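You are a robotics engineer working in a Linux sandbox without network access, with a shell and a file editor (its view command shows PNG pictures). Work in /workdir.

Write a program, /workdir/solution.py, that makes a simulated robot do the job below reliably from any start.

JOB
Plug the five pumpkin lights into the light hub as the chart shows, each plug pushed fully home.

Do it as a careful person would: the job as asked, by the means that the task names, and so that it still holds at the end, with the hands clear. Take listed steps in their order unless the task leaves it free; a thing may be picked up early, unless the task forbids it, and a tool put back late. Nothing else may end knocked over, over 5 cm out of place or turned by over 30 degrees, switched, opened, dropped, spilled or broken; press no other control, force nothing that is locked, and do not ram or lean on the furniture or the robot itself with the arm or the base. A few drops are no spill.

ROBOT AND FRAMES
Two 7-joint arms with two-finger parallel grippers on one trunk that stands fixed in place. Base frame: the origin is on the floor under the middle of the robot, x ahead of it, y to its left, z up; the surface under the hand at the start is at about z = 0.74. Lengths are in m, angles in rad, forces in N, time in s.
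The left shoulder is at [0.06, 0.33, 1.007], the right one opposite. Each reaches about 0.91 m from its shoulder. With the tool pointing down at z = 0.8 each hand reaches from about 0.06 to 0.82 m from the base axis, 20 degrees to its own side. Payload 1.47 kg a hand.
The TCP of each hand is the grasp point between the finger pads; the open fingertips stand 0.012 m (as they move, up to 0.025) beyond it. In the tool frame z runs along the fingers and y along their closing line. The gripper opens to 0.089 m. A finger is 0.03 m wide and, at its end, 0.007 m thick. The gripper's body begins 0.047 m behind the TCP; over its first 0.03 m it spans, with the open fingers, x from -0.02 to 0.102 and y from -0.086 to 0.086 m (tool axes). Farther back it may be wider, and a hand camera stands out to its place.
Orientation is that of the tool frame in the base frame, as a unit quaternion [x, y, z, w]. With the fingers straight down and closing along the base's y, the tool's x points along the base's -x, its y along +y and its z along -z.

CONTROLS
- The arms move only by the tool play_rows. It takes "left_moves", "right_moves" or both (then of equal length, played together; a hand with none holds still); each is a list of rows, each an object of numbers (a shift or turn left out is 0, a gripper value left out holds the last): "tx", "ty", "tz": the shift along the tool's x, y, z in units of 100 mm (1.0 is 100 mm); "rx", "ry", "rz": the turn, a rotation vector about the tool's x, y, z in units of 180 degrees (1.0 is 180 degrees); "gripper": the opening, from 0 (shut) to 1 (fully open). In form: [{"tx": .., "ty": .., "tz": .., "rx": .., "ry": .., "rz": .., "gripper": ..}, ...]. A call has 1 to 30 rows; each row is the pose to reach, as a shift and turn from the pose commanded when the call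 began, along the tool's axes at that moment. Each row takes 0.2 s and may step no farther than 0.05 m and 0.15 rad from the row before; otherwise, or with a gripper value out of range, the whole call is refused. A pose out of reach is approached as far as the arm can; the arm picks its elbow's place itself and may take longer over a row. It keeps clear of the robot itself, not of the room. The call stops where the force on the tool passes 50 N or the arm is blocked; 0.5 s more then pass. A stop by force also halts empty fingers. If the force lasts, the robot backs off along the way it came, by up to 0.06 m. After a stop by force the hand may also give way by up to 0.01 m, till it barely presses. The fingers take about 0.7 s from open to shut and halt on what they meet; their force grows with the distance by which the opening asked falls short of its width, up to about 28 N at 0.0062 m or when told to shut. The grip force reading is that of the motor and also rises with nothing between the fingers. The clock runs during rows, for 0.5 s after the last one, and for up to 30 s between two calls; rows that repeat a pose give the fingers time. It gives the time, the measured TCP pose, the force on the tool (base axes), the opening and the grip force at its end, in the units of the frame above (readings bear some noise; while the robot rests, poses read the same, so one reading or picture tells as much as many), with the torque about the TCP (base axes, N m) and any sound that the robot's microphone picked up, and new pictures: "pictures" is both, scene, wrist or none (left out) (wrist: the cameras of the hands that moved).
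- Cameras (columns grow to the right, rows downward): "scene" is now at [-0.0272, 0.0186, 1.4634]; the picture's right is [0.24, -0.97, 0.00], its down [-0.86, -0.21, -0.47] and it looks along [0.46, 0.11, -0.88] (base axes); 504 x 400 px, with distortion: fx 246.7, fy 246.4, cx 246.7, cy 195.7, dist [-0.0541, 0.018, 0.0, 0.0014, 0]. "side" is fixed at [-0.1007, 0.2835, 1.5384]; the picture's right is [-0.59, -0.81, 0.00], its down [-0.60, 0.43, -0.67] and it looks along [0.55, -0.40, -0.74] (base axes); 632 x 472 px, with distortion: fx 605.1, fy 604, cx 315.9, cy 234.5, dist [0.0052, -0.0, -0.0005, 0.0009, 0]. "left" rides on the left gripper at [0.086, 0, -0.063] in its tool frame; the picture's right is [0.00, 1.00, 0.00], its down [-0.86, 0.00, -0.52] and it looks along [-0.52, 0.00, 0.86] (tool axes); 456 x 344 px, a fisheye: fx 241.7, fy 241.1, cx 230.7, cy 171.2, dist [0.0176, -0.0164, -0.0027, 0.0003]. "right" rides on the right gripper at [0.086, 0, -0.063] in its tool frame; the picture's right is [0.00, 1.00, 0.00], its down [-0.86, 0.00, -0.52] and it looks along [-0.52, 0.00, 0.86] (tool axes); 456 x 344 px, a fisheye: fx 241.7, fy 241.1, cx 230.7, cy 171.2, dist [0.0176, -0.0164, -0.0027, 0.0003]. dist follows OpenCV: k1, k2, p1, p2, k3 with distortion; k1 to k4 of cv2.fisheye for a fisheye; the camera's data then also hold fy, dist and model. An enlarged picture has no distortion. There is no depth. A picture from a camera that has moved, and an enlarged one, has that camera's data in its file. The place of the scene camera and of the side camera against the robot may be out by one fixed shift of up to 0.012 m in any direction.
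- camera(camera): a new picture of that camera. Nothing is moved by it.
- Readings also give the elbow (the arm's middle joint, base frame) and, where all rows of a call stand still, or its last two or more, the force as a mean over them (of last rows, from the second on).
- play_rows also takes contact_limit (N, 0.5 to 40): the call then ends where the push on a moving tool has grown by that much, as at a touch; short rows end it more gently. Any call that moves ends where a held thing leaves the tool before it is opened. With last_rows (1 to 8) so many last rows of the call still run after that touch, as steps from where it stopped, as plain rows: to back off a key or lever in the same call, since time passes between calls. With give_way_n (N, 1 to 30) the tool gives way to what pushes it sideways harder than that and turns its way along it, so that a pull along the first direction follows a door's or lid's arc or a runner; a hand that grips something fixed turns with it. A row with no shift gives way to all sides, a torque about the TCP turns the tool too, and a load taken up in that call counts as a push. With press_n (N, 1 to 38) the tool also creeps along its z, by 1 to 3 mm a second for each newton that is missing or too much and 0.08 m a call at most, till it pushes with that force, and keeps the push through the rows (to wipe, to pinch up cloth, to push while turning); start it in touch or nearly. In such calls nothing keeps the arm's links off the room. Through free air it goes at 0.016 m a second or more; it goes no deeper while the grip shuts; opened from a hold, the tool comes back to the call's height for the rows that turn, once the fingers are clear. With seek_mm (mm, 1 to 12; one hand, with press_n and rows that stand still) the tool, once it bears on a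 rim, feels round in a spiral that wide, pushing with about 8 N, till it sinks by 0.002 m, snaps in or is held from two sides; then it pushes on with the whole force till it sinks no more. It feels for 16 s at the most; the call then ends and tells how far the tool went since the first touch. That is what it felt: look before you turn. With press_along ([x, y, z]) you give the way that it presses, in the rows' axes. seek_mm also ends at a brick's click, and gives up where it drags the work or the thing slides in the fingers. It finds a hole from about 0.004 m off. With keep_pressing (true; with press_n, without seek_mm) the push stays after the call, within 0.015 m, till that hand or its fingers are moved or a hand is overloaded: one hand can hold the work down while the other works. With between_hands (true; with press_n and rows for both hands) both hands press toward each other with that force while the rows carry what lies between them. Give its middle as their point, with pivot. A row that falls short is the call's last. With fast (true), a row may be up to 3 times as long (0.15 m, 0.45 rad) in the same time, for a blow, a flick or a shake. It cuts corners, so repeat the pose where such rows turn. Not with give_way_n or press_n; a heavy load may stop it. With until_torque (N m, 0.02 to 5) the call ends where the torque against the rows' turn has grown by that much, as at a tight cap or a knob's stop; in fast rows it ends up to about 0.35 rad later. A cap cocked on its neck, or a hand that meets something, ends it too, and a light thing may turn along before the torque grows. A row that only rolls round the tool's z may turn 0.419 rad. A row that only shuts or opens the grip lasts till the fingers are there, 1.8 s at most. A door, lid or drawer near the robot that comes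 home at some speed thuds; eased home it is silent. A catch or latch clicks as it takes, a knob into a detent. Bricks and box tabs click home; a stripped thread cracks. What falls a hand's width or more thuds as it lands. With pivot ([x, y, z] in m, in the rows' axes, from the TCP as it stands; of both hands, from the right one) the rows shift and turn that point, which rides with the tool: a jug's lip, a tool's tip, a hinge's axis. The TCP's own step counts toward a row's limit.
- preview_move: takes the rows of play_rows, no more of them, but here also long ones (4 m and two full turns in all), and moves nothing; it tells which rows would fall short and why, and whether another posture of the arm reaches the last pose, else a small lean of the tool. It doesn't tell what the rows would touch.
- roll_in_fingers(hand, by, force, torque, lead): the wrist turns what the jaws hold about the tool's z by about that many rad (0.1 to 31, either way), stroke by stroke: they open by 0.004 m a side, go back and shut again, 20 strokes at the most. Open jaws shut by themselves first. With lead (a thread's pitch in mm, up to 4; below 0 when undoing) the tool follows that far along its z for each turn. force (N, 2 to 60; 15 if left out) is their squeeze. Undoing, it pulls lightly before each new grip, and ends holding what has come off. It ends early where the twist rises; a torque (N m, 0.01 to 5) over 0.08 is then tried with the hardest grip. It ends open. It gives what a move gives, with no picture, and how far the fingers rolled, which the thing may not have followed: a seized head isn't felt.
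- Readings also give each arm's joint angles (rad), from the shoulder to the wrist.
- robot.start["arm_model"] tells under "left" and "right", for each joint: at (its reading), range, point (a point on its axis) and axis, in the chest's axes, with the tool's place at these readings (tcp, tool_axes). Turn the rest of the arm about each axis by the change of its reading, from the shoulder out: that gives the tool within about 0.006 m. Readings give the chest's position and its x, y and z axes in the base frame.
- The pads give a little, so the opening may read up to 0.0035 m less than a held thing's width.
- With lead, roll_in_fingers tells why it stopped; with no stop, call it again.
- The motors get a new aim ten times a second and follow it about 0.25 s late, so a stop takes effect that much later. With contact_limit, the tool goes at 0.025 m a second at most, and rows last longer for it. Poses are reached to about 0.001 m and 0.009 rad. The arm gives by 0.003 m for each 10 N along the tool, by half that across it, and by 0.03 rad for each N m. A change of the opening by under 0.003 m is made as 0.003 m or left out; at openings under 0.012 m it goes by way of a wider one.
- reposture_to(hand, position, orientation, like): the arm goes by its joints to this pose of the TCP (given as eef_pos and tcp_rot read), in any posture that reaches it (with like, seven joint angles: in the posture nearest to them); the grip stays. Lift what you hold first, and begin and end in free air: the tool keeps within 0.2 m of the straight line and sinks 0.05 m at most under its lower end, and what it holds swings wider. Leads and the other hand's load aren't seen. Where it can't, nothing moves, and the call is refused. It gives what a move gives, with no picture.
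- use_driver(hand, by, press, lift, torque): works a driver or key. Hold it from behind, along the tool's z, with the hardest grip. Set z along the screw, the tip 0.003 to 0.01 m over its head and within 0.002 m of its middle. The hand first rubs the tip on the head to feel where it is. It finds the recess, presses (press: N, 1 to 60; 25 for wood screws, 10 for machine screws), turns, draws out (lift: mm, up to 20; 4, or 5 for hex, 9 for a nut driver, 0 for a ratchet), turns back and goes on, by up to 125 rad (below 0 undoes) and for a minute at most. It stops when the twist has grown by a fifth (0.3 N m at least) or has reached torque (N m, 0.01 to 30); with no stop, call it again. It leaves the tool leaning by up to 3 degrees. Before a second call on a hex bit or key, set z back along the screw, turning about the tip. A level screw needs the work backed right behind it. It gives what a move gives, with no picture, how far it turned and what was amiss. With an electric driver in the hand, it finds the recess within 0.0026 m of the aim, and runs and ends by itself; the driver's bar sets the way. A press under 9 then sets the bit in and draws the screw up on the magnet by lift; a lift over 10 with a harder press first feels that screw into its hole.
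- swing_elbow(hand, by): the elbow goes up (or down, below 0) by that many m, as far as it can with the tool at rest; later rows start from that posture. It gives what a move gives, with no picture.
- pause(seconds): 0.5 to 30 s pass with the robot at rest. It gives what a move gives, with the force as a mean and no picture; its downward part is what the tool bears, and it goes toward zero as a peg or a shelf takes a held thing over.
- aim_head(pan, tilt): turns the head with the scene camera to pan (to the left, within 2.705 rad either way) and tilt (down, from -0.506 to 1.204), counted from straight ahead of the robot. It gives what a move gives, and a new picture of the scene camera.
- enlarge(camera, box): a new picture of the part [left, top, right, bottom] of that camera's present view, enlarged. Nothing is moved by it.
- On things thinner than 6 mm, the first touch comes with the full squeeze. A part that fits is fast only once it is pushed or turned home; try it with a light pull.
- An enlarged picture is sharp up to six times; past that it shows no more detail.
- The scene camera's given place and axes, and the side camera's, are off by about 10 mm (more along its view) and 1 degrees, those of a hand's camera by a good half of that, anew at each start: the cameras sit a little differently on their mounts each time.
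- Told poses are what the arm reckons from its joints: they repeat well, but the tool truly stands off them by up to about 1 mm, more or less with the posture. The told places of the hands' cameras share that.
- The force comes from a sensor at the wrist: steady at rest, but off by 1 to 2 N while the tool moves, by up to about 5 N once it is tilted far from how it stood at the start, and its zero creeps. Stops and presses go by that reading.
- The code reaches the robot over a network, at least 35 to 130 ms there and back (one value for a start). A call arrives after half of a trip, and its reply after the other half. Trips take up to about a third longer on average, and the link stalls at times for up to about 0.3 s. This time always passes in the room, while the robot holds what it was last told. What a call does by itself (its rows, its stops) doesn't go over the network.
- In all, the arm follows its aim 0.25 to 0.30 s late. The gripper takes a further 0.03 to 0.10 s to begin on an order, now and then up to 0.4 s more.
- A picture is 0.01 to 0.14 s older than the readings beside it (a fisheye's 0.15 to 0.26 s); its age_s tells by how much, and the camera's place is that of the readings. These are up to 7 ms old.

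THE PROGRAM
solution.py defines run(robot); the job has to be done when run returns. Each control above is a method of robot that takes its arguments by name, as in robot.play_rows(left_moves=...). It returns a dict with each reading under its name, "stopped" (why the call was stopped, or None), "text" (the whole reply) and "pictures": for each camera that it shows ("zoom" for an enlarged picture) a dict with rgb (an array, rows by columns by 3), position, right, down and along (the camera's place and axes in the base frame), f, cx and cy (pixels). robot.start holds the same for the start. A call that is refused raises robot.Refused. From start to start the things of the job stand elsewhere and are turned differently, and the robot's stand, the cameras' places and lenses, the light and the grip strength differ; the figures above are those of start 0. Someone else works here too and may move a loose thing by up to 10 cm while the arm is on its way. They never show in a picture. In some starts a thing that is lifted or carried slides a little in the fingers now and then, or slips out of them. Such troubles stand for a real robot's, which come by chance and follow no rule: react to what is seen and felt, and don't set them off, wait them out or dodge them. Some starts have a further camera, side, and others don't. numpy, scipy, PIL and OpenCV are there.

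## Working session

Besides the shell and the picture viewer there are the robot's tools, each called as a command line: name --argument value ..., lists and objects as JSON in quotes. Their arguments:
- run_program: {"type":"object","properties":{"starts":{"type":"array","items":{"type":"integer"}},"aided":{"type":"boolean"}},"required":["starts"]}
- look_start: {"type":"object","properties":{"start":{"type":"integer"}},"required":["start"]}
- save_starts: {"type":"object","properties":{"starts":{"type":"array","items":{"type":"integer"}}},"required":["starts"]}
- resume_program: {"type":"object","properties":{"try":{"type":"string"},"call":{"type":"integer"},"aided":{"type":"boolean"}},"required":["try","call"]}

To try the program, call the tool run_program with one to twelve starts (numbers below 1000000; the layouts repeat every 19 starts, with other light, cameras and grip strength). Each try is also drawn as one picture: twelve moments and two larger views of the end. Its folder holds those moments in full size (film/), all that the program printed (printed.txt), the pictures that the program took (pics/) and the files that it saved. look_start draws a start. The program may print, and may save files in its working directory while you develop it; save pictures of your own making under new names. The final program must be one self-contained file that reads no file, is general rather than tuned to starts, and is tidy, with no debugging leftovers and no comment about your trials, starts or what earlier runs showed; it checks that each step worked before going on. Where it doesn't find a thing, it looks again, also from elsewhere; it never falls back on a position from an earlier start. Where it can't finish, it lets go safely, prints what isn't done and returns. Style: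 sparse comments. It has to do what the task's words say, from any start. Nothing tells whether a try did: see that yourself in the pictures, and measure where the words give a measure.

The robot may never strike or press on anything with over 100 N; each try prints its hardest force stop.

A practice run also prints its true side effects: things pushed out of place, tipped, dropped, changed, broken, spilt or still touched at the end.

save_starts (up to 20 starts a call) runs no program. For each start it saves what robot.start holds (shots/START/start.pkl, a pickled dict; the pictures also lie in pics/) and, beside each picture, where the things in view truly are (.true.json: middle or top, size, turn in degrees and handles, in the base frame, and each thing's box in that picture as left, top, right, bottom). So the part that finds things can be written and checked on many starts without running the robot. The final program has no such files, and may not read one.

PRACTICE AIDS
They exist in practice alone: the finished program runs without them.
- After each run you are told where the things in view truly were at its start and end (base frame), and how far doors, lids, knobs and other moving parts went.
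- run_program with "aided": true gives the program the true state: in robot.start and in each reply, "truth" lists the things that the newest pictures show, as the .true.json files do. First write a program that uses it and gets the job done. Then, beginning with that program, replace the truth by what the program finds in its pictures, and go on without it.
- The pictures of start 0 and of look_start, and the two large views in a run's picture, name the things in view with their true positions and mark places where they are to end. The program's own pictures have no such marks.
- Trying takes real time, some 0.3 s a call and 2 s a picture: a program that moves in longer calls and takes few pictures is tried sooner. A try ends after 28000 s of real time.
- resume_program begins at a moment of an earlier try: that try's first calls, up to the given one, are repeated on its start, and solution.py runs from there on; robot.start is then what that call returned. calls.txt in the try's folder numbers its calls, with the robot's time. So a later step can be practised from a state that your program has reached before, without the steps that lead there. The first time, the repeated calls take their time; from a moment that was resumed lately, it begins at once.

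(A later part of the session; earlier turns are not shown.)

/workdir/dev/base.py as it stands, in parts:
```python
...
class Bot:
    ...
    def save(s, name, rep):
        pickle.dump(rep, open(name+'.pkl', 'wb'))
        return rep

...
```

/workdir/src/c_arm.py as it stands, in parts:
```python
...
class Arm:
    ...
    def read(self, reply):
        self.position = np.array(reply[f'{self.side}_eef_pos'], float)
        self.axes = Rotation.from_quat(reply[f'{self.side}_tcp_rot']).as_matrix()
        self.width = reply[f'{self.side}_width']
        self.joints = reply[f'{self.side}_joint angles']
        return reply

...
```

run_program --starts '[2024,2025,2026,2027,2028,2029,2030,2031,2032,3051]' --aided false

```text
start 2024: the program ran to its end; ended at 321 s after 205 calls; force stops 0; side effects: none; picture: runs/021_start2024/film.png
truly, at the start (base frame, m): orange pumpkin lead middle [0.409, 0.084, 0.742]; orange pumpkin plug middle [0.523, -0.123, 0.747], turned -96.0 degrees; white pumpkin lead middle [0.412, 0.069, 0.743]; white pumpkin plug middle [0.499, -0.072, 0.747], turned -96.0 degrees; green pumpkin lead middle [0.449, 0.025, 0.743]; green pumpkin plug middle [0.514, -0.035, 0.747], turned -86.0 degrees; blue pumpkin lead middle [0.368, -0.287, 0.744]; blue pumpkin plug middle [0.427, -0.219, 0.747], turned -84.0 degrees; yellow pumpkin lead middle [0.372, -0.323, 0.742]; yellow pumpkin plug middle [0.457, -0.181, 0.747], turned -84.0 degrees; green pumpkin light middle [0.58, 0.078, 0.776], turned -86.0 degrees; white pumpkin light middle [0.578, 0.168, 0.776], turned -92.0 degrees; blue pumpkin light middle [0.511, -0.316, 0.776], turned -85.0 degrees; orange pumpkin light middle [0.602, 0.255, 0.776], turned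 -91.0 degrees; yellow pumpkin light middle [0.554, -0.419, 0.776], turned -85.0 degrees
truly, at the end (base frame, m): orange pumpkin lead middle [0.428, 0.067, 0.746]; orange pumpkin plug middle [0.551, -0.174, 0.778], turned -90.0 degrees; white pumpkin lead middle [0.436, 0.064, 0.747]; white pumpkin plug middle [0.551, -0.066, 0.778], turned -90.0 degrees; green pumpkin lead middle [0.481, -0.035, 0.754]; green pumpkin plug middle [0.551, -0.138, 0.778], turned -90.0 degrees; blue pumpkin lead middle [0.444, -0.201, 0.752]; blue pumpkin plug middle [0.551, -0.102, 0.778], turned -90.0 degrees; yellow pumpkin lead middle [0.444, -0.215, 0.749]; yellow pumpkin plug middle [0.551, -0.03, 0.778], turned -90.0 degrees; yellow pumpkin light middle [0.554, -0.419, 0.776], turned -85.0 degrees; blue pumpkin light middle [0.511, -0.316, 0.776], turned -85.0 degrees
All five plugs are home.

start 2025: the program ran to its end; ended at 339 s after 218 calls; force stops 0; side effects: none; picture: runs/021_start2025/film.png
truly, at the start (base frame, m): orange pumpkin lead middle [0.415, 0.047, 0.716]; orange pumpkin plug middle [0.531, -0.152, 0.747], turned -88.0 degrees; white pumpkin lead middle [0.518, 0.072, 0.742]; white pumpkin plug middle [0.603, -0.067, 0.747], turned -92.0 degrees; green pumpkin lead middle [0.459, -0.048, 0.744]; green pumpkin plug middle [0.524, -0.106, 0.747], turned -85.0 degrees; blue pumpkin lead middle [0.529, -0.26, 0.743]; blue pumpkin plug middle [0.598, -0.202, 0.747], turned -93.0 degrees; yellow pumpkin lead middle [0.479, -0.302, 0.742]; yellow pumpkin plug middle [0.601, -0.164, 0.747], turned -101.0 degrees; orange pumpkin light middle [0.589, 0.23, 0.776], turned -88.0 degrees; green pumpkin light middle [0.588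, 0.008, 0.776], turned -85.0 degrees; yellow pumpkin light middle [0.628, -0.418, 0.776], turned -101.0 degrees; blue pumpkin light middle [0.666, -0.31, 0.776], turned -93.0 degrees; white pumpkin light middle [0.686, 0.173, 0.776], turned -92.0 degrees
truly, at the end (base frame, m): orange pumpkin lead middle [0.465, 0.031, 0.746]; orange pumpkin plug middle [0.651, -0.174, 0.778], turned -90.0 degrees; white pumpkin lead middle [0.538, 0.064, 0.747]; white pumpkin plug middle [0.651, -0.066, 0.778], turned -90.0 degrees; green pumpkin lead middle [0.529, -0.084, 0.754]; green pumpkin plug middle [0.651, -0.138, 0.778], turned -90.0 degrees; blue pumpkin lead middle [0.565, -0.199, 0.754]; blue pumpkin plug middle [0.651, -0.102, 0.778], turned -90.0 degrees; yellow pumpkin lead middle [0.527, -0.222, 0.75]; yellow pumpkin plug middle [0.651, -0.03, 0.778], turned -90.0 degrees
All five plugs are home.

start 2026: the program ran to its end; ended at 343 s after 221 calls; force stops 0; side effects: none; picture: runs/021_start2026/film.png
truly, at the start (base frame, m): orange pumpkin lead middle [0.365, 0.051, 0.743]; orange pumpkin plug middle [0.518, -0.126, 0.747], turned -79.0 degrees; white pumpkin lead middle [0.418, 0.045, 0.743]; white pumpkin plug middle [0.518, -0.084, 0.747], turned -86.0 degrees; green pumpkin lead middle [0.375, 0.028, 0.744]; green pumpkin plug middle [0.439, -0.029, 0.748], turned -87.0 degrees; blue pumpkin lead middle [0.365, -0.27, 0.744]; blue pumpkin plug middle [0.418, -0.198, 0.748], turned -80.0 degrees; yellow pumpkin lead middle [0.421, -0.303, 0.742]; yellow pumpkin plug middle [0.515, -0.163, 0.747], turned -88.0 degrees; blue pumpkin light middle [0.51, -0.286, 0.776], turned -79.0 degrees; green pumpkin light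 middle [0.506, 0.064, 0.776], turned -95.0 degrees; white pumpkin light middle [0.574, 0.164, 0.776], turned -86.0 degrees; orange pumpkin light middle [0.516, 0.26, 0.776], turned -79.0 degrees; yellow pumpkin light middle [0.598, -0.405, 0.776], turned -88.0 degrees
truly, at the end (base frame, m): orange pumpkin lead middle [0.396, 0.048, 0.746]; orange pumpkin plug middle [0.551, -0.174, 0.778], turned -90.0 degrees; white pumpkin lead middle [0.435, 0.047, 0.748]; white pumpkin plug middle [0.551, -0.066, 0.778], turned -90.0 degrees; green pumpkin lead middle [0.444, -0.044, 0.754]; green pumpkin plug middle [0.551, -0.138, 0.778], turned -90.0 degrees; blue pumpkin lead middle [0.439, -0.187, 0.756]; blue pumpkin plug middle [0.55, -0.102, 0.779], turned -90.0 degrees; yellow pumpkin lead middle [0.458, -0.229, 0.749]; yellow pumpkin plug middle [0.551, -0.03, 0.778], turned -89.0 degrees; blue pumpkin light middle [0.51, -0.286, 0.776], turned -79.0 degrees; yellow pumpkin light middle [0.598, -0.405, 0.776], turned -88.0 degrees
All five plugs are home.

start 2027: the program ran to its end; ended at 317 s after 204 calls; force stops 0; side effects: none; picture: runs/021_start2027/film.png
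truly, at the start (base frame, m): orange pumpkin lead middle [0.407, 0.129, 0.742]; orange pumpkin plug middle [0.527, -0.075, 0.747], turned -89.0 degrees; white pumpkin lead middle [0.465, 0.108, 0.742]; white pumpkin plug middle [0.556, -0.028, 0.747], turned -90.0 degrees; green pumpkin lead middle [0.509, 0.102, 0.743]; green pumpkin plug middle [0.558, 0.029, 0.747], turned -99.0 degrees; blue pumpkin lead middle [0.425, -0.232, 0.745]; blue pumpkin plug middle [0.465, -0.152, 0.748], turned -73.0 degrees; yellow pumpkin lead middle [0.465, -0.271, 0.742]; yellow pumpkin plug middle [0.553, -0.127, 0.747], turned -86.0 degrees; white pumpkin light middle [0.63, 0.215, 0.776], turned -90.0 degrees; orange pumpkin light middle [0.592, 0.306, 0.776], turned -89.0 degrees; green pumpkin light middle [0.648, 0.124, 0.776], turned -99.0 degrees; blue pumpkin light middle [0.574, -0.23, 0.776], turned -73.0 degrees; yellow pumpkin light middle [0.645, -0.367, 0.776], turned -86.0 degrees
truly, at the end (base frame, m): orange pumpkin lead middle [0.447, 0.102, 0.747]; orange pumpkin plug middle [0.601, -0.124, 0.778], turned -90.0 degrees; white pumpkin lead middle [0.486, 0.11, 0.747]; white pumpkin plug middle [0.6, -0.016, 0.778], turned -90.0 degrees; green pumpkin lead middle [0.542, 0.022, 0.755]; green pumpkin plug middle [0.601, -0.088, 0.778], turned -91.0 degrees; blue pumpkin lead middle [0.495, -0.139, 0.754]; blue pumpkin plug middle [0.6, -0.052, 0.779], turned -90.0 degrees; yellow pumpkin lead middle [0.511, -0.18, 0.748]; yellow pumpkin plug middle [0.601, 0.02, 0.778], turned -90.0 degrees
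All five plugs are home.

start 2028: the program ran to its end; ended at 293 s after 187 calls; force stops 0; side effects: none; picture: runs/021_start2028/film.png
truly, at the start (base frame, m): orange pumpkin lead middle [0.366, 0.146, 0.742]; orange pumpkin plug middle [0.463, -0.067, 0.747], turned -96.0 degrees; white pumpkin lead middle [0.365, 0.11, 0.744]; white pumpkin plug middle [0.456, -0.028, 0.747], turned -90.0 degrees; green pumpkin lead middle [0.411, 0.082, 0.743]; green pumpkin plug middle [0.47, 0.018, 0.747], turned -90.0 degrees; blue pumpkin lead middle [0.361, -0.257, 0.744]; blue pumpkin plug middle [0.413, -0.183, 0.747], turned -79.0 degrees; yellow pumpkin lead middle [0.368, -0.252, 0.742]; yellow pumpkin plug middle [0.474, -0.121, 0.747], turned -93.0 degrees; white pumpkin light middle [0.53, 0.215, 0.776], turned -90.0 degrees; green pumpkin light middle [0.545, 0.124, 0.776], turned -90.0 degrees; blue pumpkin light middle [0.505, -0.27, 0.776], turned -78.0 degrees; yellow pumpkin light middle [0.534, -0.369, 0.776], turned -93.0 degrees; orange pumpkin light middle [0.573, 0.303, 0.776], turned -95.0 degrees; plug chart middle [0.762, -0.029, 0.873], turned -71.0 degrees
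truly, at the end (base frame, m): orange pumpkin lead middle [0.387, 0.123, 0.745]; orange pumpkin plug middle [0.501, -0.124, 0.778], turned -90.0 degrees; white pumpkin lead middle [0.387, 0.108, 0.747]; white pumpkin plug middle [0.501, -0.016, 0.778], turned -90.0 degrees; green pumpkin lead middle [0.438, 0.018, 0.757]; green pumpkin plug middle [0.501, -0.088, 0.778], turned -90.0 degrees; blue pumpkin lead middle [0.416, -0.16, 0.753]; blue pumpkin plug middle [0.501, -0.052, 0.778], turned -90.0 degrees; yellow pumpkin lead middle [0.405, -0.178, 0.748]; yellow pumpkin plug middle [0.501, 0.02, 0.778], turned -89.0 degrees; yellow pumpkin light middle [0.534, -0.369, 0.776], turned -93.0 degrees
All five plugs are home.

start 2029: the program ran to its end; ended at 367 s after 223 calls; force stops 0; side effects: none; picture: runs/021_start2029/film.png
truly, at the start (base frame, m): orange pumpkin lead middle [0.361, 0.126, 0.742]; orange pumpkin plug middle [0.493, -0.071, 0.747], turned -85.0 degrees; white pumpkin lead middle [0.379, 0.108, 0.742]; white pumpkin plug middle [0.471, -0.028, 0.747], turned -89.0 degrees; green pumpkin lead middle [0.434, 0.062, 0.743]; green pumpkin plug middle [0.501, 0.006, 0.747], turned -82.0 degrees; blue pumpkin lead middle [0.368, -0.259, 0.743]; blue pumpkin plug middle [0.393, -0.173, 0.747], turned -60.0 degrees; yellow pumpkin lead middle [0.524, -0.251, 0.743]; yellow pumpkin plug middle [0.522, -0.123, 0.747], turned -82.0 degrees; green pumpkin light middle [0.561, 0.122, 0.776], turned -82.0 degrees; white pumpkin light middle [0.543, 0.216, 0.776], turned -89.0 degrees; orange pumpkin light middle [0.536, 0.313, 0.776], turned -85.0 degrees; blue pumpkin light middle [0.51, -0.225, 0.776], turned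 -60.0 degrees; plug chart middle [0.808, 0.042, 0.873], turned -89.0 degrees
truly, at the end (base frame, m): orange pumpkin lead middle [0.394, 0.101, 0.746]; orange pumpkin plug middle [0.551, -0.124, 0.778], turned -90.0 degrees; white pumpkin lead middle [0.416, 0.104, 0.747]; white pumpkin plug middle [0.551, -0.016, 0.778], turned -90.0 degrees; green pumpkin lead middle [0.469, 0.009, 0.752]; green pumpkin plug middle [0.551, -0.088, 0.778], turned -90.0 degrees; blue pumpkin lead middle [0.442, -0.14, 0.755]; blue pumpkin plug middle [0.551, -0.052, 0.778], turned -90.0 degrees; yellow pumpkin lead middle [0.52, -0.189, 0.755]; yellow pumpkin plug middle [0.551, 0.02, 0.778], turned -90.0 degrees; orange pumpkin light middle [0.536, 0.313, 0.776], turned -85.0 degrees
All five plugs are home.

start 2030: the program ran to its end; ended at 294 s after 188 calls; force stops 0; side effects: none; picture: runs/021_start2030/film.png
truly, at the start (base frame, m): orange pumpkin lead middle [0.408, 0.191, 0.742]; orange pumpkin plug middle [0.521, -0.017, 0.747], turned -91.0 degrees; white pumpkin lead middle [0.453, 0.159, 0.742]; white pumpkin plug middle [0.54, 0.021, 0.747], turned -91.0 degrees; green pumpkin lead middle [0.496, 0.132, 0.743]; green pumpkin plug middle [0.556, 0.068, 0.747], turned -90.0 degrees; blue pumpkin lead middle [0.437, -0.18, 0.744]; blue pumpkin plug middle [0.502, -0.115, 0.747], turned -85.0 degrees; yellow pumpkin lead middle [0.451, -0.188, 0.743]; yellow pumpkin plug middle [0.559, -0.058, 0.747], turned -92.0 degrees; white pumpkin light middle [0.62, 0.262, 0.776], turned -91.0 degrees; green pumpkin light middle [0.63, 0.175, 0.776], turned -90.0 degrees; orange pumpkin light middle [0.6, 0.361, 0.776], turned -91.0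 degrees; blue pumpkin light middle [0.577, -0.218, 0.776], turned -89.0 degrees
truly, at the end (base frame, m): orange pumpkin lead middle [0.455, 0.163, 0.746]; orange pumpkin plug middle [0.601, -0.074, 0.778], turned -90.0 degrees; white pumpkin lead middle [0.48, 0.159, 0.747]; white pumpkin plug middle [0.601, 0.034, 0.778], turned -90.0 degrees; green pumpkin lead middle [0.53, 0.067, 0.757]; green pumpkin plug middle [0.601, -0.038, 0.778], turned -90.0 degrees; blue pumpkin lead middle [0.5, -0.101, 0.753]; blue pumpkin plug middle [0.601, -0.002, 0.778], turned -90.0 degrees; yellow pumpkin lead middle [0.494, -0.116, 0.749]; yellow pumpkin plug middle [0.601, 0.07, 0.778], turned -90.0 degrees
All five plugs are home.

start 2031: the program ran to its end; ended at 316 s after 206 calls; force stops 0; side effects: none; picture: runs/021_start2031/film.png
truly, at the start (base frame, m): orange pumpkin lead middle [0.36, 0.089, 0.742]; orange pumpkin plug middle [0.474, -0.117, 0.747], turned -92.0 degrees; white pumpkin lead middle [0.424, 0.08, 0.743]; white pumpkin plug middle [0.503, -0.065, 0.747], turned -95.0 degrees; green pumpkin lead middle [0.379, 0.075, 0.743]; green pumpkin plug middle [0.426, -0.002, 0.748], turned -107.0 degrees; blue pumpkin lead middle [0.387, -0.316, 0.743]; blue pumpkin plug middle [0.427, -0.236, 0.747], turned -70.0 degrees; yellow pumpkin lead middle [0.36, -0.332, 0.742]; yellow pumpkin plug middle [0.441, -0.184, 0.747], turned -83.0 degrees; blue pumpkin light middle [0.532, -0.308, 0.776], turned -70.0 degrees; yellow pumpkin light middle [0.545, -0.418, 0.776], turned -83.0 degrees; green pumpkin light middle [0.512, 0.072, 0.776], turned -109.0 degrees; white pumpkin light middle [0.597, 0.171, 0.776], turned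 -95.0 degrees; orange pumpkin light middle [0.556, 0.26, 0.776], turned -91.0 degrees
truly, at the end (base frame, m): orange pumpkin lead middle [0.404, 0.053, 0.746]; orange pumpkin plug middle [0.551, -0.174, 0.778], turned -90.0 degrees; white pumpkin lead middle [0.452, 0.058, 0.748]; white pumpkin plug middle [0.551, -0.066, 0.778], turned -90.0 degrees; green pumpkin lead middle [0.454, -0.033, 0.754]; green pumpkin plug middle [0.551, -0.138, 0.778], turned -90.0 degrees; blue pumpkin lead middle [0.455, -0.205, 0.753]; blue pumpkin plug middle [0.551, -0.102, 0.778], turned -90.0 degrees; yellow pumpkin lead middle [0.437, -0.218, 0.748]; yellow pumpkin plug middle [0.551, -0.03, 0.778], turned -90.0 degrees; yellow pumpkin light middle [0.545, -0.418, 0.776], turned -83.0 degrees; blue pumpkin light middle [0.532, -0.308, 0.776], turned -70.0 degrees
All five plugs are home.

start 2032: the program ran to its end; ended at 343 s after 222 calls; force stops 0; side effects: none; picture: runs/021_start2032/film.png
truly, at the start (base frame, m): orange pumpkin lead middle [0.341, 0.211, 0.738]; orange pumpkin plug middle [0.434, -0.006, 0.747], turned -96.0 degrees; white pumpkin lead middle [0.416, 0.197, 0.743]; white pumpkin plug middle [0.495, 0.034, 0.747], turned -96.0 degrees; green pumpkin lead middle [0.364, 0.122, 0.743]; green pumpkin plug middle [0.412, 0.049, 0.747], turned -99.0 degrees; blue pumpkin lead middle [0.44, -0.19, 0.743]; blue pumpkin plug middle [0.501, -0.124, 0.747], turned -86.0 degrees; yellow pumpkin lead middle [0.41, -0.195, 0.742]; yellow pumpkin plug middle [0.515, -0.063, 0.747], turned -93.0 degrees; green pumpkin light middle [0.503, 0.143, 0.776], turned -99.0 degrees; blue pumpkin light middle [0.582, -0.222,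 0.776], turned -86.0 degrees; white pumpkin light middle [0.594, 0.268, 0.776], turned -96.0 degrees; orange pumpkin light middle [0.549, 0.363, 0.776], turned -96.0 degrees; yellow pumpkin light middle [0.577, -0.312, 0.776], turned -93.0 degrees
truly, at the end (base frame, m): orange pumpkin lead middle [0.404, 0.144, 0.745]; orange pumpkin plug middle [0.551, -0.074, 0.778], turned -90.0 degrees; white pumpkin lead middle [0.439, 0.179, 0.748]; white pumpkin plug middle [0.551, 0.034, 0.778], turned -90.0 degrees; green pumpkin lead middle [0.441, 0.043, 0.754]; green pumpkin plug middle [0.551, -0.038, 0.778], turned -90.0 degrees; blue pumpkin lead middle [0.478, -0.111, 0.753]; blue pumpkin plug middle [0.551, -0.002, 0.778], turned -90.0 degrees; yellow pumpkin lead middle [0.449, -0.119, 0.75]; yellow pumpkin plug middle [0.551, 0.07, 0.778], turned -90.0 degrees; orange pumpkin light middle [0.549, 0.363, 0.776], turned -96.0 degrees
All five plugs are home.

start 3051: the program ran to its end; ended at 361 s after 236 calls; force stops 0; side effects: none; picture: runs/021_start3051/film.png
truly, at the start (base frame, m): orange pumpkin lead middle [0.415, 0.047, 0.716]; orange pumpkin plug middle [0.531, -0.152, 0.747], turned -88.0 degrees; white pumpkin lead middle [0.518, 0.072, 0.742]; white pumpkin plug middle [0.603, -0.067, 0.747], turned -92.0 degrees; green pumpkin lead middle [0.459, -0.048, 0.744]; green pumpkin plug middle [0.524, -0.106, 0.747], turned -85.0 degrees; blue pumpkin lead middle [0.529, -0.26, 0.743]; blue pumpkin plug middle [0.598, -0.202, 0.747], turned -93.0 degrees; yellow pumpkin lead middle [0.479, -0.302, 0.742]; yellow pumpkin plug middle [0.601, -0.164, 0.747], turned -101.0 degrees; green pumpkin light middle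 [0.588, 0.008, 0.776], turned -85.0 degrees; orange pumpkin light middle [0.589, 0.23, 0.776], turned -88.0 degrees; blue pumpkin light middle [0.666, -0.31, 0.776], turned -93.0 degrees; yellow pumpkin light middle [0.628, -0.418, 0.776], turned -101.0 degrees
truly, at the end (base frame, m): orange pumpkin lead middle [0.466, 0.031, 0.745]; orange pumpkin plug middle [0.651, -0.174, 0.778], turned -90.0 degrees; white pumpkin lead middle [0.539, 0.064, 0.747]; white pumpkin plug middle [0.651, -0.066, 0.778], turned -90.0 degrees; green pumpkin lead middle [0.53, -0.084, 0.754]; green pumpkin plug middle [0.651, -0.138, 0.778], turned -90.0 degrees; blue pumpkin lead middle [0.565, -0.199, 0.754]; blue pumpkin plug middle [0.651, -0.102, 0.778], turned -89.0 degrees; yellow pumpkin lead middle [0.527, -0.222, 0.749]; yellow pumpkin plug middle [0.651, -0.03, 0.778], turned -90.0 degrees
All five plugs are home.
```

View /workdir/runs/020_start2023/film.png

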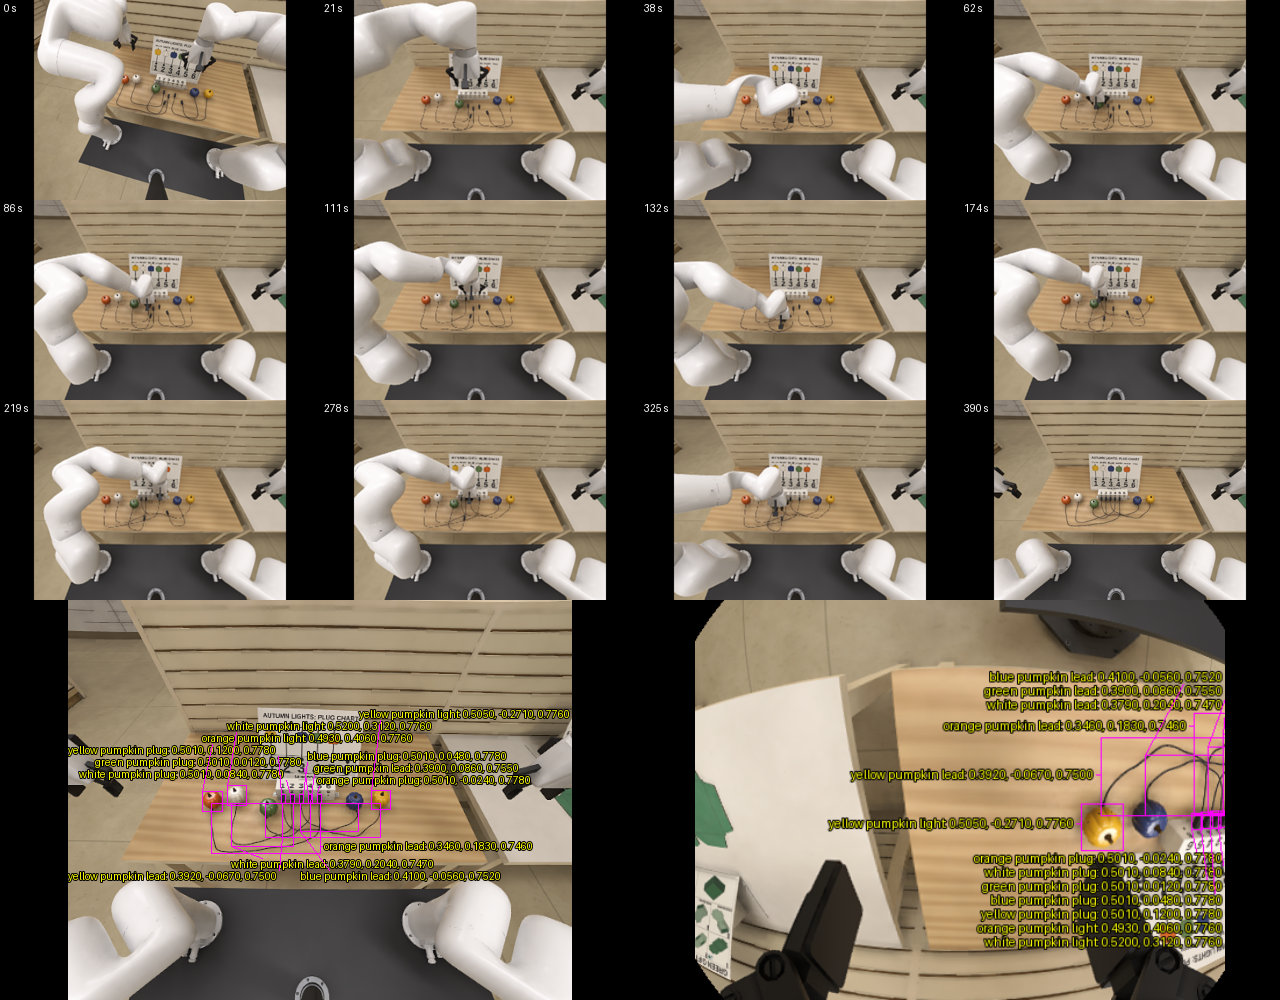

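```bash
cd /workdir && ls runs/020_start2014/pics | head -8 && python3 - <<'E'
import glob,json,os
from PIL import Image, ImageDraw
runs=sorted(glob.glob('runs/020_*')+glob.glob('runs/021_*'))
W,H=320,250
M=Image.new('RGB',(W*5,H*4))
for i,r in enumerate(runs):
    pics=sorted(glob.glob(r+'/pics/*zoom*.png'))
    pick=None
    for p in pics:
        j=json.load(open(p[:-4]+'.json'))
        if j['position'][2]>1.35: pick=p
    im=Image.open(pick).convert('RGB').resize((W,H))
    ImageDraw.Draw(im).text((4,4),r[-4:],fill=(255,0,0))
    M.paste(im,(W*(i%5),H*(i//5)))
    print(r, open(r+'/printed.txt').read().strip()[:200])
M.save('dev/v.png')
E
```

```text
000_left.json
000_left.png
000_right.json
000_right.png
000_scene.json
000_scene.png
000_side.json
000_side.png
runs/020_start2014 All five plugs are home.
runs/020_start2015 All five plugs are home.
runs/020_start2016 All five plugs are home.
runs/020_start2017 All five plugs are home.
runs/020_start2018 All five plugs are home.
runs/020_start2019 All five plugs are home.
runs/020_start2020 All five plugs are home.
runs/020_start2021 All five plugs are home.
runs/020_start2022 All five plugs are home.
runs/020_start2023 All five plugs are home.
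runs/021_start2024 All five plugs are home.
runs/021_start2025 All five plugs are home.
runs/021_start2026 All five plugs are home.
runs/021_start2027 All five plugs are home.
runs/021_start2028 All five plugs are home.
runs/021_start2029 All five plugs are home.
runs/021_start2030 All five plugs are home.
runs/021_start2031 All five plugs are home.
runs/021_start2032 All five plugs are home.
runs/021_start3051 All five plugs are home.
```

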